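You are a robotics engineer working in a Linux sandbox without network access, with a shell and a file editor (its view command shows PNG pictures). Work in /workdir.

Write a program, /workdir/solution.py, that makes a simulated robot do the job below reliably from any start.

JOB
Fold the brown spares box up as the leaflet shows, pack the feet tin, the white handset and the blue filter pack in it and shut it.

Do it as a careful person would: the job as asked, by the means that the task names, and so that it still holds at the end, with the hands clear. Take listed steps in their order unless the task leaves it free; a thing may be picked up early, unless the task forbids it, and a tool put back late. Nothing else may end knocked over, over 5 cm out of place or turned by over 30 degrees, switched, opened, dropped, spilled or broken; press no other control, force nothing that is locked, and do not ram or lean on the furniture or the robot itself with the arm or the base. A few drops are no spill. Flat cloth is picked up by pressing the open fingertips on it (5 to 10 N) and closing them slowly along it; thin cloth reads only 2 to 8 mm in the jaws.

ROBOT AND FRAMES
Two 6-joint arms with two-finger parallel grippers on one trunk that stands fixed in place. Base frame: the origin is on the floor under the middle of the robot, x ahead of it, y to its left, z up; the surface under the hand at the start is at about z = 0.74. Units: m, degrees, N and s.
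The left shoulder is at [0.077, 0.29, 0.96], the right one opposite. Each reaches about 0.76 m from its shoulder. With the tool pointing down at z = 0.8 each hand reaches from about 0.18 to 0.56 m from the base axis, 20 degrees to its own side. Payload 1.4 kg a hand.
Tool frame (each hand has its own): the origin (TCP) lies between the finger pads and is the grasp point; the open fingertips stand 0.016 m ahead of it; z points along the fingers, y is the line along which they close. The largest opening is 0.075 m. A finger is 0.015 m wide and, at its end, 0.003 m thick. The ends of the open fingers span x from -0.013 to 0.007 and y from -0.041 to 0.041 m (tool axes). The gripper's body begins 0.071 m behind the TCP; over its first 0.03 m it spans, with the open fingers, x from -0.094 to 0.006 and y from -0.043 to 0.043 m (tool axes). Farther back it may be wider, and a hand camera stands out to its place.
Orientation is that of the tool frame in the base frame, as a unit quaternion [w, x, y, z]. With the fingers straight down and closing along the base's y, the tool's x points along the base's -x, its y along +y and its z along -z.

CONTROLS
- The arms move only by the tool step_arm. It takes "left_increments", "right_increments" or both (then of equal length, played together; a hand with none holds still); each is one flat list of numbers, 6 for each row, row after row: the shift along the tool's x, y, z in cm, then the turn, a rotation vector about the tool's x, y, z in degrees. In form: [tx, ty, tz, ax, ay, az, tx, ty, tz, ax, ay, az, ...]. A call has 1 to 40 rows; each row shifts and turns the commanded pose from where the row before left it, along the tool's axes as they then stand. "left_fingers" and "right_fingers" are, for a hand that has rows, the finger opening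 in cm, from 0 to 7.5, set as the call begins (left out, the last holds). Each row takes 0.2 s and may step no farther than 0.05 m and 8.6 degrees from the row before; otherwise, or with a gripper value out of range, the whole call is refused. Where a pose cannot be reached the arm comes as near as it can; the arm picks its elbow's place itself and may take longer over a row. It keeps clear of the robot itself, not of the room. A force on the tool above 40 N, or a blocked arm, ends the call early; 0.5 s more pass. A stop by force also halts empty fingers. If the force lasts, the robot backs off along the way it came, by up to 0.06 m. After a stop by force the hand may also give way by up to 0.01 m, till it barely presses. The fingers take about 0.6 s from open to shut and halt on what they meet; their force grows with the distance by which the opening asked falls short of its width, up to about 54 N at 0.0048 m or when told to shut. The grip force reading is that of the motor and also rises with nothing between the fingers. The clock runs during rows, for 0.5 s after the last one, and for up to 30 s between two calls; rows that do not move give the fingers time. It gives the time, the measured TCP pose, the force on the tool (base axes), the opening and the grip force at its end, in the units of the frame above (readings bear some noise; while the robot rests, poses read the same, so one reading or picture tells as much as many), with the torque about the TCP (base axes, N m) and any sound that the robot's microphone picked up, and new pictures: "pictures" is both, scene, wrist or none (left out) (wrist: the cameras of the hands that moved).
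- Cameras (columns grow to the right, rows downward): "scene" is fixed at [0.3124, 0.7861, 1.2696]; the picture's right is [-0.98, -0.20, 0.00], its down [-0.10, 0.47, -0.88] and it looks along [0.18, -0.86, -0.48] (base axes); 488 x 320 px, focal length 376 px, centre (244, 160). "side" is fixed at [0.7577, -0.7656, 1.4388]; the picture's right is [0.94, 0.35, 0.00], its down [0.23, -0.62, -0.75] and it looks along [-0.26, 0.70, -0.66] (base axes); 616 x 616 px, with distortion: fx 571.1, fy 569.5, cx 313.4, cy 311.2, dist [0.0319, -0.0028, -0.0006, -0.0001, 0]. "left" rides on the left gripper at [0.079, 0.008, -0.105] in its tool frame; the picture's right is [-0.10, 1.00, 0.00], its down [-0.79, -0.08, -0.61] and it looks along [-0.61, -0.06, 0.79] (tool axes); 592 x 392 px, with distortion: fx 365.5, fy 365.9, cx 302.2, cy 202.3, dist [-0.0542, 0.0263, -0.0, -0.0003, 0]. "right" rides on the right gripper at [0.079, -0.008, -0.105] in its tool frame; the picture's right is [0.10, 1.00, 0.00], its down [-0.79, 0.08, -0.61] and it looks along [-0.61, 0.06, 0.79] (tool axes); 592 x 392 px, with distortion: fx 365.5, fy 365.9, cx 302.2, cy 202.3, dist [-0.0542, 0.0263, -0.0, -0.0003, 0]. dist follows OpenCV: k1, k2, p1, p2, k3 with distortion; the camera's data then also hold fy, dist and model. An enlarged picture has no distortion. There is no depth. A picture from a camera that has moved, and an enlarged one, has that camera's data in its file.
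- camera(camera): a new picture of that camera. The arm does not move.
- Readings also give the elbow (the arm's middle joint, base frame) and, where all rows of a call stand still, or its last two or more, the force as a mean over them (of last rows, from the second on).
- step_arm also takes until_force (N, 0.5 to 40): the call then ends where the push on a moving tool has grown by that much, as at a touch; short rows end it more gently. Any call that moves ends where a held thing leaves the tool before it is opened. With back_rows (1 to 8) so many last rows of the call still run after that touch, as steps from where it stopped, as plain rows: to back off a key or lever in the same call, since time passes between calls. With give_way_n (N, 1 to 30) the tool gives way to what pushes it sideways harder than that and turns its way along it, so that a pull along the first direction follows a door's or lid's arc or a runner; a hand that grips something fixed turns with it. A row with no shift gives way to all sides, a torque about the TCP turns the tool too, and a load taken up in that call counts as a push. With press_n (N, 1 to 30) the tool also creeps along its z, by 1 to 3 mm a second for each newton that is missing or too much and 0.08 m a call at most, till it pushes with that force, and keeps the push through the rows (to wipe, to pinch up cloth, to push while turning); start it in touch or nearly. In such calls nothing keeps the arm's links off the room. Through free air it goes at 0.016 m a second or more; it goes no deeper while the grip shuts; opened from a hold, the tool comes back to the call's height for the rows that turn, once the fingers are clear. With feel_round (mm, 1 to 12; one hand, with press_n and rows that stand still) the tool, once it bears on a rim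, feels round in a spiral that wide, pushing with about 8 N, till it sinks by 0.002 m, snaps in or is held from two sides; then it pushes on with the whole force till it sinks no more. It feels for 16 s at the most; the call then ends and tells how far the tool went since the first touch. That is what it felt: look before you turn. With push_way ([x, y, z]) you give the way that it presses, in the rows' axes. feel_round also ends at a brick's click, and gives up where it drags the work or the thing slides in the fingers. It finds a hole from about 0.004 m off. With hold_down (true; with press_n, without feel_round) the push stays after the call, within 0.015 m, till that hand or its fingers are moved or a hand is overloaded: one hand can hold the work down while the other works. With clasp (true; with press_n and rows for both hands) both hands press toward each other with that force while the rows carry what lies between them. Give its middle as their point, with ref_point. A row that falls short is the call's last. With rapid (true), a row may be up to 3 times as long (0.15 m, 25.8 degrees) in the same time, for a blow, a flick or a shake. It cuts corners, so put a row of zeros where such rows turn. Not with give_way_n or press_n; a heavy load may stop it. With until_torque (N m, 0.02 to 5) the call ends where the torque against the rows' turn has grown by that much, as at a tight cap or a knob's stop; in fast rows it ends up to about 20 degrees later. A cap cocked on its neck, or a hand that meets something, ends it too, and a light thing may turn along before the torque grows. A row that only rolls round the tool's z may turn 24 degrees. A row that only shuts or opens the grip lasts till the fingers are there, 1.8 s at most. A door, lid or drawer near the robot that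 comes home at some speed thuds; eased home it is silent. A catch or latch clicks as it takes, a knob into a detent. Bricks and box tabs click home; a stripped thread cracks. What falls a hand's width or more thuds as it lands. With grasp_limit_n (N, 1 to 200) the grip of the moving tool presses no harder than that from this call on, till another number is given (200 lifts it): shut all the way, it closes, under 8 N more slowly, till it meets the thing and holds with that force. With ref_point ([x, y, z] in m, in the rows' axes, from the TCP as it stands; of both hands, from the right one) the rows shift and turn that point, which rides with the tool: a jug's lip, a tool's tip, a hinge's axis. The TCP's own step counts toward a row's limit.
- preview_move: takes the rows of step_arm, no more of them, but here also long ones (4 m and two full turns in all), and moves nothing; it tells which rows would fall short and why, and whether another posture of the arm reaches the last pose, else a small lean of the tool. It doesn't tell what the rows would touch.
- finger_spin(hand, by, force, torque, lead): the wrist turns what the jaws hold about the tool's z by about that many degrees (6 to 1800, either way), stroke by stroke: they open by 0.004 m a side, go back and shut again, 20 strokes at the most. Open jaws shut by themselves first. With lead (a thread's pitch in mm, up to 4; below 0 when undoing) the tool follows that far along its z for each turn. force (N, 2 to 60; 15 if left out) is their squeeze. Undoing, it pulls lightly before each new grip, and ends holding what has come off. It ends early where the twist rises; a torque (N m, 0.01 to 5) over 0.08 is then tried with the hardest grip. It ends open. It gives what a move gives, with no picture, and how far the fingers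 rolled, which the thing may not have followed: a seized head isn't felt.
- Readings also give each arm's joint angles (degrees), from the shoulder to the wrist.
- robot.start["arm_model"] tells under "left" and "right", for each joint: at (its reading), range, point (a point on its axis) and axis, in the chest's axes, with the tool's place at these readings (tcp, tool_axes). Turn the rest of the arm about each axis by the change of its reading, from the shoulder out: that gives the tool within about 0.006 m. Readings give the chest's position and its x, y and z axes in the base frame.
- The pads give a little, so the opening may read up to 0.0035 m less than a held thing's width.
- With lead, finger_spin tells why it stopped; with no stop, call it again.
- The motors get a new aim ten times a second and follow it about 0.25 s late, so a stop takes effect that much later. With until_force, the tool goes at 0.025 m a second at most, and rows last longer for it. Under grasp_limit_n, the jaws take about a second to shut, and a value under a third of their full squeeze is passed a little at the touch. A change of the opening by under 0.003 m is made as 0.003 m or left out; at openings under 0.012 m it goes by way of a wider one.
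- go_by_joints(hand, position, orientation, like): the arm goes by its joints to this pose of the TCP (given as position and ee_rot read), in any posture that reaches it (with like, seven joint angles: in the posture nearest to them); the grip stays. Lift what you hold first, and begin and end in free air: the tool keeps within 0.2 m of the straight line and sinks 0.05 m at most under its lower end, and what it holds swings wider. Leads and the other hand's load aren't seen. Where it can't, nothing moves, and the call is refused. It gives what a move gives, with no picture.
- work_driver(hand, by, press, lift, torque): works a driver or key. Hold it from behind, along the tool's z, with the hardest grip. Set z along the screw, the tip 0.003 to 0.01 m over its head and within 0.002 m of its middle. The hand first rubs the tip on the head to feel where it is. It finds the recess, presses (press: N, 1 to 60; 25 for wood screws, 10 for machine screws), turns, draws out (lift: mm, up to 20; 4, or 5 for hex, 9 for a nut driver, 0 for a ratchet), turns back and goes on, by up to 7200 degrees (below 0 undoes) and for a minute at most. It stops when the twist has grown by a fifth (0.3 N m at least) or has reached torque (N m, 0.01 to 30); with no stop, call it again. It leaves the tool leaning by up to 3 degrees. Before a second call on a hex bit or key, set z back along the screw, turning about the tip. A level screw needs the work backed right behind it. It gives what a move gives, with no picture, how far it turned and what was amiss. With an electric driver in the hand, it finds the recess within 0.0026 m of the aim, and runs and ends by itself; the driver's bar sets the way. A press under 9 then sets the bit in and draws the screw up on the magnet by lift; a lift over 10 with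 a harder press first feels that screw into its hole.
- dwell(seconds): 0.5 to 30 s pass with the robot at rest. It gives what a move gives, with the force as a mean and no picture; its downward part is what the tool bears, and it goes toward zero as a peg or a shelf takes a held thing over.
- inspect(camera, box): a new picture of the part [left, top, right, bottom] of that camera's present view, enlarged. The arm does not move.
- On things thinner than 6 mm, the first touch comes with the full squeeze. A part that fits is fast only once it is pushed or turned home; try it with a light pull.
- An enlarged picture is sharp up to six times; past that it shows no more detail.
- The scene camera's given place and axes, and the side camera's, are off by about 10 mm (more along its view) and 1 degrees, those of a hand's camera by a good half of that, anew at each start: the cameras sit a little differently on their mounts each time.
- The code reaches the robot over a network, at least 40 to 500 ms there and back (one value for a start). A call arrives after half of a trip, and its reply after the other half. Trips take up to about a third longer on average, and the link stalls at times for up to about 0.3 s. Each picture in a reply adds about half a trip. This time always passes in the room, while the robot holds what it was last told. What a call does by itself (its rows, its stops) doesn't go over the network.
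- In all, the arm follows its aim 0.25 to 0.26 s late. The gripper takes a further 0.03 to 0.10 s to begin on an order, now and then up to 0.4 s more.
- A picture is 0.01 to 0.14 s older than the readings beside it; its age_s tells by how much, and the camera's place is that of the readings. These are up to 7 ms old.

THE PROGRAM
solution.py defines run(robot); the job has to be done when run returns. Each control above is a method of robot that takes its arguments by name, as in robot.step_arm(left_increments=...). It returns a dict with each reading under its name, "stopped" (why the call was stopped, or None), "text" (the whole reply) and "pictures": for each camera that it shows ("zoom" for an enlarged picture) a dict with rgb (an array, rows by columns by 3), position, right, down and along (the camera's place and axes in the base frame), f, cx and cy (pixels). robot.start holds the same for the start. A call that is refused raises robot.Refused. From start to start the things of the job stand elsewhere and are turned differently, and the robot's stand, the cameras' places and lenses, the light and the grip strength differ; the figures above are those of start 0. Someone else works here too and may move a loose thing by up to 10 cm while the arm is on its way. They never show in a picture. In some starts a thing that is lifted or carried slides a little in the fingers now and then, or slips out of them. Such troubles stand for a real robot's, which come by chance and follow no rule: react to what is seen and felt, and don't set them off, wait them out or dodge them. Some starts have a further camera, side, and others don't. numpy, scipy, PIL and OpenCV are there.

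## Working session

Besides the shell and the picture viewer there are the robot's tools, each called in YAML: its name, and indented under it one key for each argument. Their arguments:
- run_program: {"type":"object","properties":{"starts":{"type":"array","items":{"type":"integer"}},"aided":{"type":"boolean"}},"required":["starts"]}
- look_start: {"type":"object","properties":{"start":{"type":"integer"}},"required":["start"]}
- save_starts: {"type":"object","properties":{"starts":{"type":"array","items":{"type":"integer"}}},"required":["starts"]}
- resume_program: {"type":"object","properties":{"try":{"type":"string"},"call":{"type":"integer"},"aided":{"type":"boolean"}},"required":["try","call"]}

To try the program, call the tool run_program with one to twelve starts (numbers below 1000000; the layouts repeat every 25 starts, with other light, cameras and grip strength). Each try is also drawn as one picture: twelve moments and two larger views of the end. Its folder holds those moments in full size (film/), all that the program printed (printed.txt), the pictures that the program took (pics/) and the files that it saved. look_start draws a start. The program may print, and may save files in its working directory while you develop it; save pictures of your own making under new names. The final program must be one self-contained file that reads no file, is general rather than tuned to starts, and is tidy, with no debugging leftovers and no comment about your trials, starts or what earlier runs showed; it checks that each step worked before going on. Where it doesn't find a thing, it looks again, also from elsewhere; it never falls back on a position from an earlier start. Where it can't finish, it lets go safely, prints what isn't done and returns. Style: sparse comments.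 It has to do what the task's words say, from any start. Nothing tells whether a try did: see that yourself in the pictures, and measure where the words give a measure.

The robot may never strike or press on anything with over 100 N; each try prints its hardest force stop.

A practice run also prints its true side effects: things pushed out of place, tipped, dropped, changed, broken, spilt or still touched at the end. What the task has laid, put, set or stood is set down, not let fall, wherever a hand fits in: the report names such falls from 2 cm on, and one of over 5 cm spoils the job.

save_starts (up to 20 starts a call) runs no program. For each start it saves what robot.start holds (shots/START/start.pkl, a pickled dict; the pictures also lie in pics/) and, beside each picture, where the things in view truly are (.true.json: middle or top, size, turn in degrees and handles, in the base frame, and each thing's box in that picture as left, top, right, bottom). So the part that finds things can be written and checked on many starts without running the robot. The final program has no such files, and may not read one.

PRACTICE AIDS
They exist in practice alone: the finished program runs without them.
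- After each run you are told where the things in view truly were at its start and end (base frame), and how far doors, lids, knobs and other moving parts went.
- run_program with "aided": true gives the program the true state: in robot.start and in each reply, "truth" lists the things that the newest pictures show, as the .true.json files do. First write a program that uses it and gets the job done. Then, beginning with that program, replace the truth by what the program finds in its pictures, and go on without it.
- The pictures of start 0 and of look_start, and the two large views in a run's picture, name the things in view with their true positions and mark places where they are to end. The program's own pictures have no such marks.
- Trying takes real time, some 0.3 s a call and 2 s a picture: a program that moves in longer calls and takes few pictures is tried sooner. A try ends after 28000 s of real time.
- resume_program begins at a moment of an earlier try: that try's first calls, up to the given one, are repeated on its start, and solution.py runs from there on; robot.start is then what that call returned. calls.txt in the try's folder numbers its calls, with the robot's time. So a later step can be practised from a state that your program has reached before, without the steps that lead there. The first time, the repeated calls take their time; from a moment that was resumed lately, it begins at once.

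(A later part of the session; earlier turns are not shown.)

```bash
cd /workdir; cat src/20_motion.py src/55_table.py
```

```text
# ---------------------------------------------------------------- motion

STIFFNESS = vec(75, 75, 75, 20, 11, 11)
DROOP = np.radians([0, 0.12, 0.25, 0, 0, 0])
NO_PUSH = np.zeros(6)


def joint_load(hand, q, push):
    """The joint torques that give a force and a torque at the fingertips."""
    points, axes, p, _ = chain(hand, q)
    return np.cross(axes, p - points) @ push[:3] + axes @ push[3:]


class Arms:
    """Moves both tools along true paths, leading each joint by its friction."""

    def __init__(self, robot):
        self.robot = robot
        self.reading = robot.start
        self.cal = {h: np.zeros(len(ARM_SIGMA)) for h in HANDS}
        self.command = {h: self.read_pose(h) for h in HANDS}
        self.way = {h: np.zeros(6) for h in HANDS}
        self.goal = {h: None for h in HANDS}
        self.aimed = {h: self.joints(h) for h in HANDS}
        self.leading = {h: np.zeros(6) for h in HANDS}
        self.adrift = set(HANDS)
        self.heard = ""

    def read_pose(self, hand):
        return chain(hand, self.joints(hand))[2:]

    def joints(self, hand):
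        """The joint readings, refined by the finer position reading."""
        a = self.reading[hand + "_joint angles"]
        side = HANDS[hand]
        q = np.radians([-side * a[0], a[1], a[3], a[4], side * (a[5] - 90), -side * a[6]])
        points, axes, p, R = chain(hand, q)
        J = np.cross(axes, p - points)
        return q + J @ np.linalg.solve(J.T @ J, self.reading[hand + "_position"] + R @ TIP - p)

    def pose(self, hand):
        q = self.joints(hand)
        if self.goal[hand]:
            q = q - SAG * joint_load(hand, q, self.goal[hand][2])
        return true_pose(hand, q, self.cal[hand], self.way[hand])

    def opening(self, hand):
        return 1000 * self.reading[hand + "_gripper_width"]

    def grip(self, hand):
        return self.reading[hand + "_finger_force"]

    def send(self, commands, insist=False, **options):
        """Plays equally long lists of commanded poses, split to fit the limits of a row."""
        rows = {h: [] for h in commands}
        ends = []
        last = {h: self.command[h] for h in commands}
        for i in range(len(next(iter(commands.values())))):
            parts = int(max(max(np.linalg.norm(c[i][0] - last[h][0]) / 0.045,
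                                np.linalg.norm(log_rot(last[h][1].T @ c[i][1])) / 0.145)
                            for h, c in commands.items())) + 1
            first = dict(last)
            for k in range(1, parts + 1):
                for h, c in commands.items():
                    (p0, R0), (p, R) = last[h], between(first[h], c[i], k / parts)
                    shift = R0.T @ (p - R @ TIP - p0 + R0 @ TIP)
                    rows[h].append(np.r_[100 * shift, np.degrees(log_rot(R0.T @ R))])
                    last[h] = (p, R)
                ends.append(dict(last))
        for i in range(0, len(ends), 40):
            before = {h: self.joints(h) for h in HANDS}
            call = {h + "_increments": np.ravel(r[i:i + 40]).tolist() for h, r in rows.items()}
            check = "" if insist else self.robot.preview_move(**call)["text"]
            if "fall short" in check:
                self.goal.update(dict.fromkeys(commands))
                raise Hindered(check)
            self.reading = self.robot.step_arm(**call, **options)
            self.heard += self.reading.get("heard") or ""
            self.command.update(ends[min(i + 40, len(ends)) - 1])
            for h in HANDS:
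                self.way[h] = np.clip(self.way[h] + (self.joints(h) - before[h]) / PLAY, -1, 1)
                trail = solve_joints(h, *self.command[h]) - self.joints(h)
                sliding = np.abs(trail) > 0.6 * friction_band(h, self.joints(h))
                moved = np.abs(self.joints(h) - before[h]) > 0.003
                self.way[h] = np.where(sliding & moved, np.sign(trail), self.way[h])
            if self.reading["stopped"]:
                self.command = {h: self.read_pose(h) for h in HANDS}
                self.goal = {h: None for h in HANDS}
                self.adrift = set(HANDS)
                raise Hindered(self.reading["stopped"])

    def lead(self, hand, pose, push):
        """The command that makes the soft joints reach a pose and push with a force."""
        q = motor_joints(hand, pose, self.cal[hand])
        nearest = true_pose(hand, np.clip(q, JOINT_LOW, JOINT_HIGH), self.cal[hand])
        if np.linalg.norm(nearest[0] - pose[0]) > 0.022:
            raise Hindered(f"a pose is out of the {hand} hand's reach")
        moving = np.abs(q - self.aimed[hand]) > 0.001
        self.leading[hand] = np.where(moving, np.sign(q - self.aimed[hand]), self.leading[hand])
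        self.aimed[hand] = np.where(moving, q, self.aimed[hand])
        aim = (q + self.leading[hand] * (0.85 * friction_band(hand, q) + PLAY) - DROOP
               + joint_load(hand, q, push) * (1 / STIFFNESS + SAG))
        return chain(hand, np.clip(aim, JOINT_LOW + 0.03, JOINT_HIGH - 0.03))[2:]

    def anchor(self, hand):
        """At the start and after a stop the command is only roughly known; this sets it afresh."""
        p, R = self.command[hand]
        try:
            self.reading = self.robot.go_by_joints(
                hand=hand, position=(p - R @ TIP).tolist(),
                orientation=np.roll(Rotation.from_matrix(R).as_quat(), 1).tolist(),
                like=list(self.reading[hand + "_joint angles"]))
        except self.robot.Refused:
            return
        self.adrift.discard(hand)

    def travel(self, goals, **options):
        """Goes through free air by the joints, so that no wrist turns past its limit."""
        paths = {}
        for h, goal in goals.items():
            if h in self.adrift:
                self.anchor(h)
            start = (self.goal[h] or self.pose(h))[:2]
            q0, q1 = (motor_joints(h, pose[:2], self.cal[h]) for pose in (start, goal))
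            paths[h] = []
            for t in (0.2, 0.4, 0.6, 0.8):
                paths[h].append(true_pose(h, q0 + t * (q1 - q0), self.cal[h]))
            paths[h].append(goal)
        self.move(paths, step=0.04, turn=8, **options)

    def bear(self, hand, push, pose=None, **options):
        """Pushes from where the hand stands, or from a pose close by."""
        pose = (pose or self.pose(hand))[:2]
        self.goal[hand] = (*pose, self.goal[hand][2] if self.goal[hand] else NO_PUSH)
        self.aimed[hand] = motor_joints(hand, pose, self.cal[hand])
        self.leading[hand] = np.zeros(6)
        self.move({hand: [(*pose, np.r_[push, 0, 0, 0][:6])]}, **options)

    def move(self, paths, step=0.03, turn=6.0, rest=1, fingers=None, **options):
        """Moves each hand through its waypoints (point, axes[, push]); the hands share the legs."""
        commands = {h: [] for h in paths}
        last = {h: self.goal[h] or (*self.pose(h), NO_PUSH) for h in paths}
        for i in range(max(len(w) for w in paths.values())):
            to = {h: (*w[min(i, len(w) - 1)], NO_PUSH)[:3] for h, w in paths.items()}
            n = int(max(max(np.linalg.norm(to[h][0] - last[h][0]) / step,
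                            np.degrees(np.linalg.norm(log_rot(last[h][1].T @ to[h][1]))) / turn,
                            (np.linalg.norm(to[h][2][:3]) - np.linalg.norm(last[h][2][:3])) / 2.5)
                        for h in paths)) + 1
            for h in paths:
                for t in np.arange(1, n + 1) / n:
                    push = last[h][2] + t * (to[h][2] - last[h][2])
                    commands[h].append(self.lead(h, between(last[h], to[h], t), push))
            last = to
        self.goal.update(last)
        options.update({h + "_fingers": float(np.clip(fingers, 0, 75)) / 10
                        for h in paths if fingers is not None})
        self.send({h: c + c[-1:] * rest for h, c in commands.items()}, **options)


# ---------------------------------------------------------------- the table and the loose things

def level_grid(low, high, step, z):
    x, y = np.mgrid[low[0]:high[0]:step, low[1]:high[1]:step]
    return np.stack([x, y, np.full_like(x, z)], -1)


def mosaic(views, points, seen_in):
    """The mean of what the views show at the points, by how sharply each sees them, and that weight."""
    total, weights = 0.0, 1e-6
    for view in views:
        eye = view.place()[0]
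        clear = np.float32(view.sample(view.clear, view.pixels(points)) > 0.99)
        weight = clear * (0.3 * (eye[2] - TABLE) / ((points - eye) ** 2).sum(-1)) ** 2
        total, weights = total + weight * seen_in(view, points, clear), weights + weight
    return np.float32(total / weights), weights


def signed_distance(mask):
    outside, inside = (cv2.distanceTransform(np.uint8(m), cv2.DIST_L2, 5) for m in (~mask, mask))
    return np.minimum(outside, 999) - inside


class Table:
    """A map of the table's top and of the cloth that lies about on it."""

    LOW, HIGH, CELL = vec(0.1, -0.65), vec(0.85, 0.6), 0.003

    def __init__(self, views):
        self.points = level_grid(self.LOW, self.HIGH, self.CELL, TABLE)
        light, _ = mosaic(views, self.points, lambda v, p, _: v.sample(v.colours, v.pixels(p))[..., 0])
        x, y = self.points[:, 0, 0], self.points[0, :, 1]
        profile = np.median(light[x < 0.45][:, np.abs(y) < 0.25], axis=1)
        self.edge = x[1 + np.argmax(profile[2:] - profile[:-2])]
        top, _ = mosaic(views, self.points, lambda v, p, _: v.sample(v.table + v.card + v.cloth, v.pixels(p)))
        top = cv2.morphologyEx(np.uint8(top > 0.6), cv2.MORPH_CLOSE, np.ones((25, 25))) > 0
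        self.inland = self.CELL * signed_distance(~top | (x < self.edge)[:, None])
        self.cloth = np.zeros(top.shape, bool)
        self.update(views, True)

    def update(self, views, stirred):
        """Maps the cloth anew; it can have spread only to where it was stirred."""
        cloth, weight = mosaic(views, self.points, lambda v, p, _: v.sample(v.cloth, v.pixels(p + 0.007 * UP)))
        cloth = np.uint8(np.where(weight > 0.1, (cloth > 0.75) & (self.cloth | stirred), self.cloth))
        outlines = cv2.findContours(cv2.morphologyEx(cloth, cv2.MORPH_OPEN, np.ones((3, 3))),
                                    cv2.RETR_EXTERNAL, cv2.CHAIN_APPROX_SIMPLE)[0]
        self.cloth = cv2.drawContours(0 * cloth, [o for o in outlines if cv2.contourArea(o) > 40], -1, 1, -1) > 0
        self.off_cloth = self.CELL * signed_distance(self.cloth)
        tops = (self.points + np.clip(0.015 - self.off_cloth, 0, 0.06)[..., None] * UP)[::5, ::5]
        self.heaps = tops[self.off_cloth[::5, ::5] < -0.008]

    def off(self, *groups):
        """A map of the distance from the convex hulls of groups of points."""
        covered = np.zeros(self.cloth.shape, np.uint8)
        for points in groups:
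            cells = np.int32(((points[:, 1::-1] - self.LOW[::-1]) / self.CELL).round())
            cv2.fillConvexPoly(covered, cv2.convexHull(cells), 1)
        return self.CELL * signed_distance(covered > 0)

    def at(self, field, points):
        cells = np.clip(((points[..., :2] - self.LOW) / self.CELL).round(), 0, np.subtract(field.shape, 1))
        return field[tuple(np.moveaxis(cells.astype(int), -1, 0))]


class Thing:
    """Something to be packed. Its axes are u along it and v across, in mm; slot is its place in the box."""

    symmetry, round, grip = 180, False, 20

    def __init__(self):
        self.place = None

    def pattern(self, u, v):
        """The look of the top, and where that counts."""
        raise NotImplementedError

    def shade(self, light, warm):
        return light

    def seen_in(self, view, points, clear):
        """The local contrast at the height of the top, and where the colour could be this thing's."""
        light, warm, _ = view.sample(view.colours, view.pixels(points + UP * self.size[2] / 1000)).transpose(2, 0, 1)
        shade, spread = self.shade(light, warm), 0.03 / (points[1, 0, 0] - points[0, 0, 0])
        mean = cv2.GaussianBlur(shade * clear, (0, 0), spread) / (cv2.GaussianBlur(clear, (0, 0), spread) + 1e-4)
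        return np.stack([shade - mean, band(warm, -0.3, 0.24, 0.1)])

    def match(self, views, table, centre, reach, step, turns):
        half = int(np.hypot(*self.size[:2]) / 2000 / step + 0.008 / step)
        points = level_grid(centre - reach - half * step, centre + reach + half * step, step, TABLE)
        (image, likely), weight = mosaic(views, points, self.seen_in)
        covered = np.float32(np.minimum(weight / 0.03, 1) * (table.at(table.inland, points) > -0.012))
        x, y = 1000 * step * (np.mgrid[-3 * half - 1:3 * half + 2, -3 * half - 1:3 * half + 2] / 3)
        best = (0.0, None)
        for turn in turns:
            pattern, mask = (cv2.resize(np.float32(part), None, fx=1 / 3, fy=1 / 3, interpolation=cv2.INTER_AREA)
                             for part in self.pattern(x * cosd(turn) + y * sind(turn), y * cosd(turn) - x * sind(turn)))
            mask /= mask.sum()
            pattern -= (pattern * mask).sum()
            spread = cv2.filter2D(image ** 2, -1, mask) - cv2.filter2D(image, -1, mask) ** 2 + 0.06 ** 2
            score = cv2.filter2D(image, -1, pattern * mask) / np.sqrt(spread * (pattern ** 2 * mask).sum())
            score *= cv2.filter2D(likely, -1, mask) * cv2.filter2D(covered, -1, mask) ** 2
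            score *= (np.abs(points[..., :2] - centre) < reach).all(-1)
            cell = np.unravel_index(np.argmax(score), score.shape)
            if score[cell] > best[0]:
                best = score[cell], vec(*points[cell][:2], turn)
        return best

    def find(self, views, table, reach=None, least=0.62):
        """Looks for it on the whole table or round its last place, which is kept if it is not seen."""
        if not views:
            return False
        area = (self.place[:2], reach) if reach else (vec(0.5, 0), vec(0.32, 0.58))
        score, place = self.match(views, table, *area, 0.0025, range(0, self.symmetry, 9))
        if score > 0.6 * least:
            score, place = self.match(views, table, place[:2], 0.01, 0.001, place[2] + np.arange(-7.5, 8, 1.5))
        if score > least:
            self.place = place
        return score > least

    def frame(self, place=None):
        x, y, turn = self.place if place is None else place
        axes = rot(2, np.radians(turn))
        return Frame(vec(x, y, TABLE), axes[:, 0], axes[:, 1])

    def corners(self):
        return vec((1, 1, 2), (1, -1, 2), (-1, -1, 2), (-1, 1, 2)) / 2

    def outline(self, place=None):
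        """Points round its top."""
        corners = self.frame(place).world(self.corners() * self.size)
        return np.concatenate(np.linspace(corners, np.roll(corners, 1, 0), 4, endpoint=False))


class Tin(Thing):
    name, size, slot = "feet tin", vec(55, 55, 24), (-30, -25, 0)
    round = True

    def pattern(self, u, v):
        return (np.abs(u) < 20.5) & (np.abs(v) < 8.5), np.hypot(u, v) < 26

    def shade(self, light, warm):
        return 0.5 * light + 2 * warm

    def corners(self):
        return np.array([(*polar(0.5, angle), 1) for angle in range(0, 360, 30)])


class Handset(Thing):
    name, size, slot = "white handset", vec(115, 38, 17), (0, 43, 0)
    symmetry = 360

    def pattern(self, u, v):
        keys = np.min([np.hypot(u - at, np.abs(v) - 9) for at in (-43.5, -29.5, -15.5, 42.5)], axis=0)
        return (keys > 4.3) & (np.hypot(u - 10.5, v) > 11), (np.abs(u) < 53) & (np.abs(v) < 16)


class Pack(Thing):
    name, size, slot = "blue filter pack", vec(70, 45, 20), (41, -27, 90)
    grip = 9

    def pattern(self, u, v):
        beyond = np.maximum(np.abs(u) - 35, np.abs(v) - 22.5)
        return beyond < 0, beyond < 7

    def seen_in(self, view, points, clear):
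        """What is blue both at the height of its top and of its foot is its plan."""
        letters = np.ones((2 * int(0.004 / (points[1, 0, 0] - points[0, 0, 0])) + 1,) * 2)
        blue = [cv2.morphologyEx(band(view.sample(view.colours, view.pixels(points + UP * z))[..., 1], -9, -0.6, 0.45),
                                 cv2.MORPH_CLOSE, letters) for z in (0, self.size[2] / 1000)]
        return np.stack([np.minimum(*blue), np.ones_like(clear)])
```

run_program:
  starts: [3,12,13,15,18,22,23,24,19,20,17,11]
  aided: true

```text
start 3: the program ran to its end; ended at 1670 s after 1291 calls; force stops 2, the hardest at 40 N; side effects: none; picture: runs/059_start3/film.png
truly, at the start (base frame, m): brown spares box middle [0.321, 0.081, 0.741], turned -176.0 degrees; feet tin middle [0.461, 0.286, 0.752], turned 37.0 degrees; brown spares box inside top [0.321, 0.079, 0.743], turned -176.0 degrees; white handset middle [0.391, 0.383, 0.748], turned 98.0 degrees; blue filter pack middle [0.599, -0.431, 0.75], turned 82.0 degrees; brown spares box back wall middle [0.328, -0.028, 0.741], turned to -0.0 degrees (shut 90.0, open 0.0); brown spares box lid middle [0.336, -0.132, 0.741], turned to -0.0 degrees (shut 90.0, open 0.0); brown spares box right lid wing middle [0.237, -0.142, 0.741], turned to 0.0 degrees (shut 90.0, open 0.0); brown spares box right back ear middle [0.22, -0.035, 0.741], turned to 0.0 degrees (shut 90.0, open 0.0); brown spares box inner wall middle [0.309, 0.241, 0.741], turned to 0.0 degrees (shut 90.0, open 0.0); brown spares box left lid wing middle [0.435, -0.128, 0.741], turned to 0.0 degrees (shut 90.0, open 0.0); brown spares box wall top middle [0.311, 0.216, 0.741], turned to 0.0 degrees (shut 90.0, open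 0.0); brown spares box left back ear middle [0.437, -0.02, 0.741], turned to 0.0 degrees (shut 90.0, open 0.0); brown spares box front wall middle [0.313, 0.19, 0.741], turned to -0.0 degrees (shut 90.0, open 0.0); brown spares box lid flap middle [0.343, -0.231, 0.741], turned to 0.0 degrees (shut 90.0, open 0.0); brown spares box right front ear middle [0.204, 0.185, 0.741], turned to -0.0 degrees (shut 90.0, open 0.0)
truly, at the end (base frame, m): brown spares box middle [0.371, 0.115, 0.741], turned 177.0 degrees; feet tin middle [0.406, 0.14, 0.755], turned -95.0 degrees; brown spares box inside top [0.371, 0.113, 0.743], turned 177.0 degrees; white handset middle [0.37, 0.071, 0.751], turned 87.0 degrees; blue filter pack middle [0.326, 0.142, 0.753], turned 179.0 degrees; brown spares box wall top middle [0.375, 0.198, 0.787], turned to 89.9 degrees (shut 90.0, open 0.0); brown spares box right front ear middle [0.318, 0.201, 0.763], turned to 89.6 degrees (shut 90.0, open 0.0); brown spares box front wall middle [0.375, 0.202, 0.764], turned to 89.3 degrees (shut 90.0, open 0.0); brown spares box lid flap middle [0.375, 0.19, 0.769], turned to 86.8 degrees (shut 90.0, open 0.0); brown spares box inner wall middle [0.375, 0.194, 0.764], turned to 89.2 degrees (shut 90.0, open 0.0); brown spares box left front ear middle [0.433, 0.195, 0.764], turned to 89.6 degrees (shut 90.0, open 0.0); brown spares box lid middle [0.37, 0.108, 0.787], turned to 92.7 degrees (shut 90.0, open 0.0); brown spares box right lid wing middle [0.289, 0.115, 0.769], turned to 89.7 degrees (shut 90.0, open 0.0); brown spares box right side middle [0.285, 0.119, 0.764], turned to 91.6 degrees (shut 90.0, open 0.0); folded orange t-shirt middle [0.333, -0.458, 0.771], turned -89.0 degrees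; brown spares box back wall middle [0.366, 0.027, 0.764], turned to 87.1 degrees (shut 90.0, open 0.0)
truly, parts that move: brown spares box back wall turns from 90 (shut) to 0 (open) degrees: -0 at the start, -0.1 to 90.6 on the way, 87.1 at the end; brown spares box lid turns from 90 (shut) to 0 (open) degrees: -0 at the start, -0.3 to 92.7 on the way, 92.7 at the end; brown spares box right lid wing turns from 90 (shut) to 0 (open) degrees: 0 at the start, 0 to 161 on the way, 89.7 at the end; brown spares box right back ear turns from 90 (shut) to 0 (open) degrees: 0 at the start, -63.5 to 172 on the way, 89.5 at the end; brown spares box inner wall turns from 90 (shut) to 0 (open) degrees: 0 at the start, 0 to 110.9 on the way, 89.2 at the end; brown spares box left lid wing turns from 90 (shut) to 0 (open) degrees: 0 at the start, 0 to 163.1 on the way, 87.8 at the end; brown spares box wall top turns from 90 (shut) to 0 (open) degrees: 0 at the start, 0 to 97.7 on the way, 89.9 at the end; brown spares box left back ear turns from 90 (shut) to 0 (open) degrees: 0 at the start, -47.2 to 172 on the way, 89.4 at the end

start 12: the program ran to its end; ended at 1691 s after 1214 calls; force stops 1, the hardest at 40 N; side effects: none; picture: runs/059_start12/film.png
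truly, at the start (base frame, m): brown spares box middle [0.414, 0.143, 0.741], turned 173.0 degrees; feet tin middle [0.498, 0.509, 0.752], turned -17.0 degrees; brown spares box inside top [0.413, 0.141, 0.743], turned 173.0 degrees; white handset middle [0.34, 0.431, 0.748], turned 99.0 degrees; blue filter pack middle [0.656, -0.238, 0.75], turned 155.0 degrees; brown spares box right front ear middle [0.318, 0.266, 0.741], turned to -0.0 degrees (shut 90.0, open 0.0); brown spares box right back ear middle [0.293, 0.047, 0.741], turned to 0.0 degrees (shut 90.0, open 0.0); brown spares box right lid wing middle [0.29, -0.061, 0.741], turned to 0.0 degrees (shut 90.0, open 0.0); brown spares box wall top middle [0.429, 0.277, 0.741], turned to 0.0 degrees (shut 90.0, open 0.0); brown spares box front wall middle [0.426, 0.251, 0.741], turned to -0.0 degrees (shut 90.0, open 0.0); brown spares box inner wall middle [0.432, 0.302, 0.741], turned to 0.0 degrees (shut 90.0, open 0.0); brown spares box right side middle [0.305, 0.155, 0.741], turned to 0.0 degrees (shut 90.0, open 0.0); brown spares box back wall middle [0.401, 0.034, 0.741], turned to -0.0 degrees (shut 90.0, open 0.0); brown spares box lid middle [0.389, -0.069, 0.741], turned to -0.0 degrees (shut 90.0, open 0.0); brown spares box lid flap middle [0.378, -0.168, 0.741], turned to 0.0 degrees (shut 90.0, open 0.0); brown spares box left front ear middle [0.535, 0.242, 0.741], turned to -0.0 degrees (shut 90.0, open 0.0)
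truly, at the end (base frame, m): brown spares box middle [0.404, 0.132, 0.741], turned 178.0 degrees; feet tin middle [0.43, 0.148, 0.755], turned -31.0 degrees; brown spares box inside top [0.403, 0.131, 0.743], turned 178.0 degrees; white handset middle [0.406, 0.081, 0.751], turned 88.0 degrees; blue filter pack middle [0.362, 0.16, 0.753], turned 180.0 degrees; folded orange t-shirt middle [0.381, -0.311, 0.771], turned -91.0 degrees; brown spares box wall top middle [0.407, 0.216, 0.787], turned to 89.0 degrees (shut 90.0, open 0.0); folded orange t-shirt middle [0.38, -0.309, 0.75], turned -92.0 degrees; brown spares box right front ear middle [0.349, 0.218, 0.764], turned to 89.6 degrees (shut 90.0, open 0.0); brown spares box front wall middle [0.407, 0.219, 0.764], turned to 89.3 degrees (shut 90.0, open 0.0); brown spares box lid flap middle [0.406, 0.208, 0.769], turned to 86.8 degrees (shut 90.0, open 0.0); brown spares box inner wall middle [0.406, 0.212, 0.764], turned to 90.1 degrees (shut 90.0, open 0.0); brown spares box left front ear middle [0.465, 0.214, 0.764], turned to 89.6 degrees (shut 90.0, open 0.0); brown spares box lid middle [0.403, 0.125, 0.787], turned to 92.7 degrees (shut 90.0, open 0.0); brown spares box right lid wing middle [0.321, 0.131, 0.769], turned to 88.1 degrees (shut 90.0, open 0.0); brown spares box right side middle [0.317, 0.136, 0.764], turned to 90.7 degrees (shut 90.0, open 0.0)
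truly, parts that move: brown spares box right front ear turns from 90 (shut) to 0 (open) degrees: -0 at the start, -50 to 172 on the way, 89.6 at the end; brown spares box right back ear turns from 90 (shut) to 0 (open) degrees: 0 at the start, -50.4 to 171.9 on the way, 89.4 at the end; brown spares box right lid wing turns from 90 (shut) to 0 (open) degrees: 0 at the start, 0 to 159.5 on the way, 88.1 at the end; brown spares box wall top turns from 90 (shut) to 0 (open) degrees: 0 at the start, 0 to 97.6 on the way, 89 at the end; brown spares box front wall turns from 90 (shut) to 0 (open) degrees: -0 at the start, -0.1 to 90.2 on the way, 89.3 at the end; brown spares box inner wall turns from 90 (shut) to 0 (open) degrees: 0 at the start, 0 to 107.7 on the way, 90.1 at the end; brown spares box right side turns from 90 (shut) to 0 (open) degrees: 0 at the start, 0 to 155.2 on the way, 90.7 at the end; brown spares box back wall turns from 90 (shut) to 0 (open) degrees: -0 at the start, -0.1 to 90.6 on the way, 87.1 at the end

start 13: the program ran to its end; ended at 1190 s after 897 calls; force stops 0; side effects: sb box is still touched; sb box front is still touched; sb box inner is still touched; sb box left back ear is still touched; picture: runs/059_start13/film.png
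truly, at the start (base frame, m): brown spares box middle [0.434, 0.121, 0.741], turned 166.0 degrees; feet tin middle [0.374, 0.392, 0.752], turned 33.0 degrees; brown spares box inside top [0.433, 0.119, 0.743], turned 166.0 degrees; white handset middle [0.548, 0.425, 0.748], turned -33.0 degrees; blue filter pack middle [0.617, -0.231, 0.75], turned -34.0 degrees; brown spares box right front ear middle [0.356, 0.256, 0.741], turned to -0.0 degrees (shut 90.0, open 0.0); brown spares box right side middle [0.328, 0.148, 0.741], turned to 0.0 degrees (shut 90.0, open 0.0); brown spares box right back ear middle [0.301, 0.043, 0.741], turned to 0.0 degrees (shut 90.0, open 0.0); brown spares box right lid wing middle [0.284, -0.064, 0.741], turned to 0.0 degrees (shut 90.0, open 0.0); brown spares box front wall middle [0.461, 0.227, 0.741], turned to -0.0 degrees (shut 90.0, open 0.0); brown spares box wall top middle [0.467, 0.252, 0.741], turned to 0.0 degrees (shut 90.0, open 0.0); brown spares box inner wall middle [0.474, 0.276, 0.741], turned to 0.0 degrees (shut 90.0, open 0.0); brown spares box back wall middle [0.407, 0.015, 0.741], turned to -0.0 degrees (shut 90.0, open 0.0); brown spares box lid middle [0.381, -0.086, 0.741], turned to -0.0 degrees (shut 90.0, open 0.0); brown spares box lid flap middle [0.356, -0.182, 0.741], turned to 0.0 degrees (shut 90.0, open 0.0); brown spares box left front ear middle [0.567, 0.202, 0.741], turned to -0.0 degrees (shut 90.0, open 0.0)
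truly, at the end (base frame, m): brown spares box middle [0.426, 0.123, 0.741], turned 180.0 degrees; feet tin middle [0.374, 0.392, 0.752], turned 33.0 degrees; brown spares box inside top [0.426, 0.121, 0.743], turned 180.0 degrees; white handset middle [0.548, 0.425, 0.748], turned -33.0 degrees; blue filter pack middle [0.617, -0.231, 0.75], turned -34.0 degrees; brown spares box inner wall middle [0.426, 0.196, 0.766], turned to 69.6 degrees (shut 90.0, open 0.0); brown spares box front wall middle [0.426, 0.21, 0.764], turned to 88.6 degrees (shut 90.0, open 0.0); brown spares box wall top middle [0.426, 0.207, 0.787], turned to 91.1 degrees (shut 90.0, open 0.0); brown spares box right front ear middle [0.368, 0.207, 0.764], turned to 89.5 degrees (shut 90.0, open 0.0); brown spares box back wall middle [0.425, 0.014, 0.741], turned to 0.0 degrees (shut 90.0, open 0.0); brown spares box right back ear middle [0.364, 0.04, 0.764], turned to 90.3 degrees (shut 90.0, open 0.0); brown spares box left back ear middle [0.486, 0.042, 0.763], turned to 95.5 degrees (shut 90.0, open 0.0); brown spares box left front ear middle [0.484, 0.206, 0.763], turned to 89.6 degrees (shut 90.0, open 0.0); brown spares box right side middle [0.339, 0.124, 0.764], turned to 90.2 degrees (shut 90.0, open 0.0); brown spares box left side middle [0.512, 0.122, 0.764], turned to 91.1 degrees (shut 90.0, open 0.0); brown spares box lid middle [0.424, -0.09, 0.742], turned to -0.0 degrees (shut 90.0, open 0.0)
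truly, parts that move: brown spares box right front ear turns from 90 (shut) to 0 (open) degrees: -0 at the start, -45.7 to 172 on the way, 89.5 at the end; brown spares box right side turns from 90 (shut) to 0 (open) degrees: 0 at the start, 0 to 153.9 on the way, 90.2 at the end; brown spares box right back ear turns from 90 (shut) to 0 (open) degrees: 0 at the start, -46.1 to 172 on the way, 90.3 at the end; brown spares box right lid wing turns from 90 (shut) to 0 (open) degrees: 0 at the start, 0 to 0.1 on the way, 0.1 at the end; brown spares box front wall turns from 90 (shut) to 0 (open) degrees: -0 at the start, -0.2 to 90.5 on the way, 88.6 at the end; brown spares box wall top turns from 90 (shut) to 0 (open) degrees: 0 at the start, 0 to 98.3 on the way, 91.1 at the end; brown spares box inner wall turns from 90 (shut) to 0 (open) degrees: 0 at the start, -0.1 to 69.6 on the way, 69.6 at the end; brown spares box back wall turns from 90 (shut) to 0 (open) degrees: -0 at the start, -0 to 2.1 on the way, 0 at the end

start 15: the program ran to its end; ended at 1733 s after 1361 calls; force stops 0; side effects: sb box back is still touched; sb box flap is still touched; picture: runs/059_start15/film.png
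truly, at the start (base frame, m): brown spares box middle [0.435, -0.009, 0.741], turned 177.0 degrees; feet tin middle [0.398, 0.29, 0.752], turned 73.0 degrees; brown spares box inside top [0.434, -0.011, 0.743], turned 177.0 degrees; white handset middle [0.517, 0.375, 0.748], turned 100.0 degrees; blue filter pack middle [0.634, -0.351, 0.75], turned -37.0 degrees; brown spares box inner wall middle [0.443, 0.152, 0.741], turned to 0.0 degrees (shut 90.0, open 0.0); brown spares box wall top middle [0.441, 0.126, 0.741], turned to 0.0 degrees (shut 90.0, open 0.0); brown spares box right front ear middle [0.331, 0.108, 0.741], turned to -0.0 degrees (shut 90.0, open 0.0); brown spares box front wall middle [0.44, 0.1, 0.741], turned to -0.0 degrees (shut 90.0, open 0.0); brown spares box right back ear middle [0.32, -0.112, 0.741], turned to 0.0 degrees (shut 90.0, open 0.0); brown spares box right side middle [0.326, -0.003, 0.741], turned to 0.0 degrees (shut 90.0, open 0.0); brown spares box right lid wing middle [0.324, -0.22, 0.741], turned to 0.0 degrees (shut 90.0, open 0.0); brown spares box back wall middle [0.429, -0.118, 0.741], turned to -0.0 degrees (shut 90.0, open 0.0); brown spares box left front ear middle [0.549, 0.097, 0.741], turned to -0.0 degrees (shut 90.0, open 0.0); brown spares box lid middle [0.424, -0.222, 0.741], turned to 0.0 degrees (shut 90.0, open 0.0); brown spares box left back ear middle [0.538, -0.123, 0.741], turned to 0.0 degrees (shut 90.0, open 0.0)
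truly, at the end (base frame, m): brown spares box middle [0.387, 0.075, 0.741], turned 176.0 degrees; feet tin middle [0.414, 0.097, 0.755], turned 1.0 degrees; brown spares box inside top [0.387, 0.073, 0.743], turned 176.0 degrees; white handset middle [0.379, 0.026, 0.751], turned 86.0 degrees; blue filter pack middle [0.346, 0.111, 0.753], turned -4.0 degrees; brown spares box lid flap middle [0.391, 0.143, 0.826], turned to 97.3 degrees (shut 90.0, open 0.0); brown spares box back wall middle [0.382, -0.013, 0.764], turned to 87.6 degrees (shut 90.0, open 0.0); brown spares box right back ear middle [0.321, -0.005, 0.764], turned to 90.1 degrees (shut 90.0, open 0.0); brown spares box wall top middle [0.392, 0.158, 0.787], turned to 88.3 degrees (shut 90.0, open 0.0); brown spares box left back ear middle [0.443, -0.012, 0.764], turned to 91.0 degrees (shut 90.0, open 0.0); brown spares box lid middle [0.386, 0.062, 0.815], turned to 71.8 degrees (shut 90.0, open 0.0); brown spares box inner wall middle [0.392, 0.154, 0.765], turned to 90.8 degrees (shut 90.0, open 0.0); brown spares box front wall middle [0.392, 0.161, 0.764], turned to 89.3 degrees (shut 90.0, open 0.0); brown spares box right front ear middle [0.334, 0.161, 0.764], turned to 89.6 degrees (shut 90.0, open 0.0); brown spares box left front ear middle [0.45, 0.154, 0.764], turned to 89.6 degrees (shut 90.0, open 0.0); brown spares box right lid wing middle [0.305, 0.076, 0.8], turned to 89.7 degrees (shut 90.0, open 0.0)
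truly, parts that move: brown spares box inner wall turns from 90 (shut) to 0 (open) degrees: 0 at the start, -0.1 to 108.9 on the way, 90.8 at the end; brown spares box wall top turns from 90 (shut) to 0 (open) degrees: 0 at the start, 0 to 97.3 on the way, 88.3 at the end; brown spares box right front ear turns from 90 (shut) to 0 (open) degrees: -0 at the start, -33.8 to 172 on the way, 89.6 at the end; brown spares box front wall turns from 90 (shut) to 0 (open) degrees: -0 at the start, -0.1 to 89.9 on the way, 89.3 at the end; brown spares box right back ear turns from 90 (shut) to 0 (open) degrees: 0 at the start, -34.2 to 172 on the way, 90.1 at the end; brown spares box right side turns from 90 (shut) to 0 (open) degrees: 0 at the start, 0 to 150.6 on the way, 89.1 at the end; brown spares box right lid wing turns from 90 (shut) to 0 (open) degrees: 0 at the start, 0 to 161.4 on the way, 89.7 at the end; brown spares box back wall turns from 90 (shut) to 0 (open) degrees: -0 at the start, -0.1 to 90.6 on the way, 87.6 at the end

start 18: the program ran to its end; ended at 2153 s after 1669 calls; force stops 0; side effects: sb box flap is still touched; sb tin is still touched; picture: runs/059_start18/film.png
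truly, at the start (base frame, m): brown spares box middle [0.41, 0.045, 0.741], turned 175.0 degrees; feet tin middle [0.372, 0.309, 0.752], turned 58.0 degrees; brown spares box inside top [0.41, 0.043, 0.743], turned 175.0 degrees; white handset middle [0.515, 0.287, 0.748], turned 50.0 degrees; blue filter pack middle [0.622, -0.298, 0.75], turned -168.0 degrees; brown spares box right back ear middle [0.292, -0.053, 0.741], turned to 0.0 degrees (shut 90.0, open 0.0); brown spares box right front ear middle [0.312, 0.166, 0.741], turned to -0.0 degrees (shut 90.0, open 0.0); brown spares box wall top middle [0.423, 0.18, 0.741], turned to 0.0 degrees (shut 90.0, open 0.0); brown spares box front wall middle [0.42, 0.154, 0.741], turned to -0.0 degrees (shut 90.0, open 0.0); brown spares box inner wall middle [0.425, 0.205, 0.741], turned to 0.0 degrees (shut 90.0, open 0.0); brown spares box right side middle [0.302, 0.055, 0.741], turned to 0.0 degrees (shut 90.0, open 0.0); brown spares box right lid wing middle [0.292, -0.161, 0.741], turned to 0.0 degrees (shut 90.0, open 0.0); brown spares box back wall middle [0.4, -0.064, 0.741], turned to -0.0 degrees (shut 90.0, open 0.0); brown spares box lid middle [0.391, -0.167, 0.741], turned to -0.0 degrees (shut 90.0, open 0.0); brown spares box left front ear middle [0.529, 0.146, 0.741], turned to -0.0 degrees (shut 90.0, open 0.0); brown spares box left side middle [0.519, 0.035, 0.741], turned to 0.0 degrees (shut 90.0, open 0.0)
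truly, at the end (base frame, m): brown spares box middle [0.448, 0.142, 0.757], turned 173.0 degrees; feet tin middle [0.385, 0.268, 0.752], turned -133.0 degrees; brown spares box inside top [0.448, 0.141, 0.758], turned 173.0 degrees; white handset middle [0.428, 0.182, 0.761], turned 108.0 degrees; blue filter pack middle [0.321, 0.274, 0.75], turned 21.0 degrees; brown spares box lid flap middle [0.417, -0.02, 0.976], turned to 29.7 degrees (shut 90.0, open 0.0); brown spares box right front ear middle [0.401, 0.235, 0.766], turned to 89.6 degrees (shut 90.0, open 0.0); brown spares box wall top middle [0.457, 0.231, 0.791], turned to 89.1 degrees (shut 90.0, open 0.0); brown spares box front wall middle [0.458, 0.231, 0.768], turned to 89.4 degrees (shut 90.0, open 0.0); brown spares box inner wall middle [0.458, 0.224, 0.769], turned to 90.0 degrees (shut 90.0, open 0.0); brown spares box right side middle [0.362, 0.156, 0.775], turned to 90.0 degrees (shut 90.0, open 0.0); brown spares box lid middle [0.425, 0.005, 0.882], turned to 12.4 degrees (shut 90.0, open 0.0); brown spares box right lid wing middle [0.344, 0.03, 0.887], turned to 85.1 degrees (shut 90.0, open 0.0); brown spares box left front ear middle [0.516, 0.22, 0.771], turned to 89.6 degrees (shut 90.0, open 0.0); brown spares box left lid wing middle [0.507, 0.01, 0.894], turned to 91.9 degrees (shut 90.0, open 0.0); brown spares box right back ear middle [0.376, 0.071, 0.787], turned to 88.6 degrees (shut 90.0, open 0.0)
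truly, parts that move: brown spares box right back ear turns from 90 (shut) to 0 (open) degrees: 0 at the start, -35.6 to 171.8 on the way, 88.6 at the end; brown spares box right front ear turns from 90 (shut) to 0 (open) degrees: -0 at the start, -35.2 to 172 on the way, 89.6 at the end; brown spares box wall top turns from 90 (shut) to 0 (open) degrees: 0 at the start, 0 to 98.2 on the way, 89.1 at the end; brown spares box front wall turns from 90 (shut) to 0 (open) degrees: -0 at the start, -2.1 to 90.6 on the way, 89.4 at the end; brown spares box inner wall turns from 90 (shut) to 0 (open) degrees: 0 at the start, 0 to 107.9 on the way, 90 at the end; brown spares box right side turns from 90 (shut) to 0 (open) degrees: 0 at the start, 0 to 151 on the way, 90 at the end; brown spares box right lid wing turns from 90 (shut) to 0 (open) degrees: 0 at the start, 0 to 159.6 on the way, 85.1 at the end; brown spares box back wall turns from 90 (shut) to 0 (open) degrees: -0 at the start, -0.1 to 2.6 on the way, 2.6 at the end

start 22: the program ran to its end; ended at 2171 s after 1488 calls; force stops 0; side effects: sb box roll is still touched; picture: runs/059_start22/film.png
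truly, at the start (base frame, m): brown spares box middle [0.397, 0.123, 0.741], turned 170.0 degrees; feet tin middle [0.353, 0.431, 0.752], turned 100.0 degrees; brown spares box inside top [0.397, 0.121, 0.743], turned 170.0 degrees; white handset middle [0.54, 0.379, 0.748], turned 109.0 degrees; blue filter pack middle [0.514, -0.229, 0.75], turned -96.0 degrees; brown spares box right lid wing middle [0.262, -0.073, 0.741], turned to 0.0 degrees (shut 90.0, open 0.0); brown spares box right front ear middle [0.309, 0.252, 0.741], turned to -0.0 degrees (shut 90.0, open 0.0); brown spares box right back ear middle [0.271, 0.035, 0.741], turned to 0.0 degrees (shut 90.0, open 0.0); brown spares box lid middle [0.36, -0.087, 0.741], turned to -0.0 degrees (shut 90.0, open 0.0); brown spares box back wall middle [0.378, 0.015, 0.741], turned to -0.0 degrees (shut 90.0, open 0.0); brown spares box right side middle [0.29, 0.142, 0.741], turned to -0.0 degrees (shut 90.0, open 0.0); brown spares box wall top middle [0.421, 0.256, 0.741], turned to 0.0 degrees (shut 90.0, open 0.0); brown spares box inner wall middle [0.425, 0.281, 0.741], turned to 0.0 degrees (shut 90.0, open 0.0); brown spares box front wall middle [0.416, 0.23, 0.741], turned to -0.0 degrees (shut 90.0, open 0.0); brown spares box lid flap middle [0.342, -0.185, 0.741], turned to 0.0 degrees (shut 90.0, open 0.0); brown spares box left lid wing middle [0.457, -0.107, 0.741], turned to 0.0 degrees (shut 90.0, open 0.0)
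truly, at the end (base frame, m): brown spares box middle [0.407, 0.091, 0.741], turned 178.0 degrees; feet tin middle [0.435, 0.115, 0.755], turned -64.0 degrees; brown spares box inside top [0.407, 0.089, 0.743], turned 178.0 degrees; white handset middle [0.404, 0.046, 0.751], turned 89.0 degrees; blue filter pack middle [0.361, 0.118, 0.753], turned -1.0 degrees; brown spares box wall top middle [0.41, 0.175, 0.787], turned to 88.9 degrees (shut 90.0, open 0.0); brown spares box inner wall middle [0.409, 0.171, 0.764], turned to 90.2 degrees (shut 90.0, open 0.0); brown spares box front wall middle [0.41, 0.178, 0.764], turned to 89.3 degrees (shut 90.0, open 0.0); brown spares box back wall middle [0.404, -0.018, 0.743], turned to 2.8 degrees (shut 90.0, open 0.0); brown spares box right back ear middle [0.344, 0.011, 0.764], turned to 92.1 degrees (shut 90.0, open 0.0); brown spares box left front ear middle [0.468, 0.173, 0.764], turned to 89.6 degrees (shut 90.0, open 0.0); brown spares box right front ear middle [0.351, 0.176, 0.764], turned to 89.6 degrees (shut 90.0, open 0.0); brown spares box left back ear middle [0.467, 0.008, 0.764], turned to 92.5 degrees (shut 90.0, open 0.0); brown spares box lid middle [0.402, -0.106, 0.792], turned to 33.7 degrees (shut 90.0, open 0.0); brown spares box right lid wing middle [0.32, -0.096, 0.808], turned to 89.7 degrees (shut 90.0, open 0.0); brown spares box left side middle [0.494, 0.089, 0.764], turned to 89.1 degrees (shut 90.0, open 0.0)
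truly, parts that move: brown spares box right lid wing turns from 90 (shut) to 0 (open) degrees: 0 at the start, 0 to 160.2 on the way, 89.7 at the end; brown spares box right front ear turns from 90 (shut) to 0 (open) degrees: -0 at the start, -24.1 to 172 on the way, 89.6 at the end; brown spares box right back ear turns from 90 (shut) to 0 (open) degrees: 0 at the start, -24.3 to 172 on the way, 92.1 at the end; brown spares box lid turns from 90 (shut) to 0 (open) degrees: -0 at the start, -0.1 to 60.2 on the way, 33.7 at the end; brown spares box back wall turns from 90 (shut) to 0 (open) degrees: -0 at the start, -0.1 to 4.6 on the way, 2.8 at the end; brown spares box right side turns from 90 (shut) to 0 (open) degrees: -0 at the start, -0 to 147.3 on the way, 89.1 at the end; brown spares box wall top turns from 90 (shut) to 0 (open) degrees: 0 at the start, 0 to 97.7 on the way, 88.9 at the end; brown spares box inner wall turns from 90 (shut) to 0 (open) degrees: 0 at the start, -0.1 to 108.6 on the way, 90.2 at the end

start 23: the program ran to its end; ended at 1984 s after 1299 calls; force stops 1, the hardest at 40 N; side effects: sb box on the floor; picture: runs/059_start23/film.png
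truly, at the start (base frame, m): brown spares box middle [0.532, 0.082, 0.741], turned 144.0 degrees; feet tin middle [0.488, 0.383, 0.752], turned 80.0 degrees; brown spares box inside top [0.531, 0.08, 0.743], turned 144.0 degrees; white handset middle [0.489, 0.286, 0.748], turned 100.0 degrees; blue filter pack middle [0.727, -0.289, 0.75], turned -154.0 degrees; brown spares box right lid wing middle [0.326, -0.036, 0.741], turned to 0.0 degrees (shut 90.0, open 0.0); brown spares box lid middle [0.408, -0.092, 0.741], turned to -0.0 degrees (shut 90.0, open 0.0); brown spares box lid flap middle [0.351, -0.173, 0.741], turned to 0.0 degrees (shut 90.0, open 0.0); brown spares box right back ear middle [0.381, 0.057, 0.741], turned to 0.0 degrees (shut 90.0, open 0.0); brown spares box back wall middle [0.469, -0.007, 0.741], turned to -0.0 degrees (shut 90.0, open 0.0); brown spares box left lid wing middle [0.487, -0.152, 0.741], turned to 0.0 degrees (shut 90.0, open 0.0); brown spares box left back ear middle [0.558, -0.07, 0.741], turned to 0.0 degrees (shut 90.0, open 0.0); brown spares box right side middle [0.444, 0.145, 0.741], turned to 0.0 degrees (shut 90.0, open 0.0); brown spares box left side middle [0.621, 0.018, 0.741], turned to 0.0 degrees (shut 90.0, open 0.0); folded orange t-shirt middle [0.533, -0.408, 0.771], turned -89.0 degrees; brown spares box right front ear middle [0.509, 0.236, 0.741], turned to -0.0 degrees (shut 90.0, open 0.0)
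truly, at the end (base frame, m): brown spares box middle [0.255, 0.203, 0.03], turned -172.0 degrees; feet tin middle [0.488, 0.383, 0.752], turned 80.0 degrees; white handset middle [0.455, 0.448, 0.748], turned 104.0 degrees; blue filter pack middle [0.727, -0.289, 0.75], turned -154.0 degrees; folded orange t-shirt middle [0.531, -0.405, 0.75], turned -91.0 degrees; folded orange t-shirt middle [0.533, -0.408, 0.771], turned -89.0 degrees; orange t-shirt middle [0.813, -0.071, 0.772], its own corners (two of the hem, then the upper outer ends) [[0.734, -0.075, 0.741], [0.806, -0.067, 0.741], [0.862, -0.169, 0.741], [0.758, 0.006, 0.741]], the middle of its top edge [0.897, -0.093, 0.745], 20% lying open; leaflet middle [0.894, 0.253, 0.873], turned -101.0 degrees
truly, parts that move: brown spares box right lid wing turns from 90 (shut) to 0 (open) degrees: 0 at the start, 0 to 0 on the way, 0 at the end; brown spares box lid turns from 90 (shut) to 0 (open) degrees: -0 at the start, -0 to -0 on the way, -0 at the end; brown spares box lid flap turns from 90 (shut) to 0 (open) degrees: 0 at the start, 0 to 0 on the way, 0 at the end; brown spares box right back ear turns from 90 (shut) to 0 (open) degrees: 0 at the start, 0 to 0 on the way, 0 at the end; brown spares box back wall turns from 90 (shut) to 0 (open) degrees: -0 at the start, -0 to 0.2 on the way, 0.2 at the end; brown spares box left lid wing turns from 90 (shut) to 0 (open) degrees: 0 at the start, 0 to 0 on the way, 0 at the end; brown spares box left back ear turns from 90 (shut) to 0 (open) degrees: 0 at the start, 0 to 0.1 on the way, 0.1 at the end; brown spares box right side turns from 90 (shut) to 0 (open) degrees: 0 at the start, 0 to 0 on the way, 0 at the end

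start 24: the program ran to its end; ended at 1107 s after 916 calls; force stops 0; side effects: sb box is still touched; sb box front is still touched; sb box inner is still touched; picture: runs/059_start24/film.png
truly, at the start (base frame, m): brown spares box middle [0.408, 0.124, 0.741], turned -173.0 degrees; feet tin middle [0.326, 0.359, 0.752], turned 166.0 degrees; brown spares box inside top [0.408, 0.122, 0.743], turned -173.0 degrees; white handset middle [0.479, 0.388, 0.748], turned 23.0 degrees; blue filter pack middle [0.741, -0.34, 0.75], turned -52.0 degrees; brown spares box right back ear middle [0.313, 0.002, 0.741], turned to 0.0 degrees (shut 90.0, open 0.0); brown spares box right side middle [0.299, 0.11, 0.741], turned to 0.0 degrees (shut 90.0, open 0.0); brown spares box right lid wing middle [0.336, -0.103, 0.741], turned to 0.0 degrees (shut 90.0, open 0.0); brown spares box back wall middle [0.421, 0.015, 0.741], turned to -0.0 degrees (shut 90.0, open 0.0); brown spares box right front ear middle [0.286, 0.221, 0.741], turned to -0.0 degrees (shut 90.0, open 0.0); brown spares box lid middle [0.434, -0.088, 0.741], turned to -0.0 degrees (shut 90.0, open 0.0); brown spares box wall top middle [0.391, 0.258, 0.741], turned to 0.0 degrees (shut 90.0, open 0.0); brown spares box front wall middle [0.394, 0.232, 0.741], turned to -0.0 degrees (shut 90.0, open 0.0); brown spares box inner wall middle [0.388, 0.283, 0.741], turned to 0.0 degrees (shut 90.0, open 0.0); brown spares box left front ear middle [0.502, 0.248, 0.741], turned to -0.0 degrees (shut 90.0, open 0.0); brown spares box lid flap middle [0.446, -0.187, 0.741], turned to 0.0 degrees (shut 90.0, open 0.0)
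truly, at the end (base frame, m): brown spares box middle [0.401, 0.114, 0.741], turned -178.0 degrees; feet tin middle [0.326, 0.359, 0.752], turned 166.0 degrees; brown spares box inside top [0.401, 0.113, 0.743], turned -178.0 degrees; white handset middle [0.479, 0.388, 0.748], turned 23.0 degrees; blue filter pack middle [0.741, -0.34, 0.75], turned -52.0 degrees; brown spares box inner wall middle [0.399, 0.185, 0.766], turned to 57.4 degrees (shut 90.0, open 0.0); brown spares box front wall middle [0.398, 0.202, 0.764], turned to 88.6 degrees (shut 90.0, open 0.0); brown spares box wall top middle [0.398, 0.199, 0.786], turned to 97.5 degrees (shut 90.0, open 0.0); brown spares box right front ear middle [0.341, 0.196, 0.763], turned to 89.6 degrees (shut 90.0, open 0.0); brown spares box left back ear middle [0.465, 0.034, 0.764], turned to 91.2 degrees (shut 90.0, open 0.0); brown spares box back wall middle [0.405, 0.005, 0.741], turned to 0.0 degrees (shut 90.0, open 0.0); brown spares box left front ear middle [0.456, 0.2, 0.764], turned to 89.5 degrees (shut 90.0, open 0.0); brown spares box right back ear middle [0.344, 0.031, 0.763], turned to 94.5 degrees (shut 90.0, open 0.0); brown spares box left side middle [0.488, 0.118, 0.764], turned to 90.0 degrees (shut 90.0, open 0.0); brown spares box right side middle [0.315, 0.111, 0.764], turned to 91.5 degrees (shut 90.0, open 0.0); brown spares box lid middle [0.409, -0.099, 0.741], turned to -0.0 degrees (shut 90.0, open 0.0)
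truly, parts that move: brown spares box right back ear turns from 90 (shut) to 0 (open) degrees: 0 at the start, -57.9 to 172 on the way, 94.5 at the end; brown spares box right side turns from 90 (shut) to 0 (open) degrees: 0 at the start, 0 to 157.7 on the way, 91.5 at the end; brown spares box right lid wing turns from 90 (shut) to 0 (open) degrees: 0 at the start, 0 to 0.1 on the way, 0.1 at the end; brown spares box back wall turns from 90 (shut) to 0 (open) degrees: -0 at the start, -0.1 to 0.1 on the way, 0 at the end; brown spares box right front ear turns from 90 (shut) to 0 (open) degrees: -0 at the start, -57.6 to 172 on the way, 89.6 at the end; brown spares box lid turns from 90 (shut) to 0 (open) degrees: -0 at the start, -0.1 to 0.1 on the way, -0 at the end; brown spares box wall top turns from 90 (shut) to 0 (open) degrees: 0 at the start, 0 to 97.7 on the way, 97.5 at the end; brown spares box front wall turns from 90 (shut) to 0 (open) degrees: -0 at the start, -0.2 to 90.5 on the way, 88.6 at the end

start 19: the program ran to its end; ended at 339 s after 260 calls; force stops 0; side effects: none; picture: runs/059_start19/film.png
truly, at the start (base frame, m): brown spares box middle [0.454, 0.121, 0.741], turned -159.0 degrees; feet tin middle [0.391, 0.432, 0.752], turned 167.0 degrees; brown spares box inside top [0.454, 0.119, 0.743], turned -159.0 degrees; white handset middle [0.526, 0.434, 0.748], turned -26.0 degrees; blue filter pack middle [0.663, -0.268, 0.75], turned 69.0 degrees; brown spares box right back ear middle [0.391, -0.02, 0.741], turned to 0.0 degrees (shut 90.0, open 0.0); brown spares box right front ear middle [0.312, 0.186, 0.741], turned to -0.0 degrees (shut 90.0, open 0.0); brown spares box right side middle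 [0.352, 0.082, 0.741], turned to 0.0 degrees (shut 90.0, open 0.0); brown spares box inner wall middle [0.396, 0.271, 0.741], turned to 0.0 degrees (shut 90.0, open 0.0); brown spares box wall top middle [0.405, 0.247, 0.741], turned to 0.0 degrees (shut 90.0, open 0.0); brown spares box front wall middle [0.414, 0.223, 0.741], turned to -0.0 degrees (shut 90.0, open 0.0); brown spares box right lid wing middle [0.439, -0.117, 0.741], turned to 0.0 degrees (shut 90.0, open 0.0); brown spares box back wall middle [0.493, 0.019, 0.741], turned to -0.0 degrees (shut 90.0, open 0.0); brown spares box left front ear middle [0.515, 0.264, 0.741], turned to -0.0 degrees (shut 90.0, open 0.0); brown spares box lid middle [0.53, -0.078, 0.741], turned to -0.0 degrees (shut 90.0, open 0.0); brown spares box left side middle [0.556, 0.16, 0.741], turned to 0.0 degrees (shut 90.0, open 0.0)
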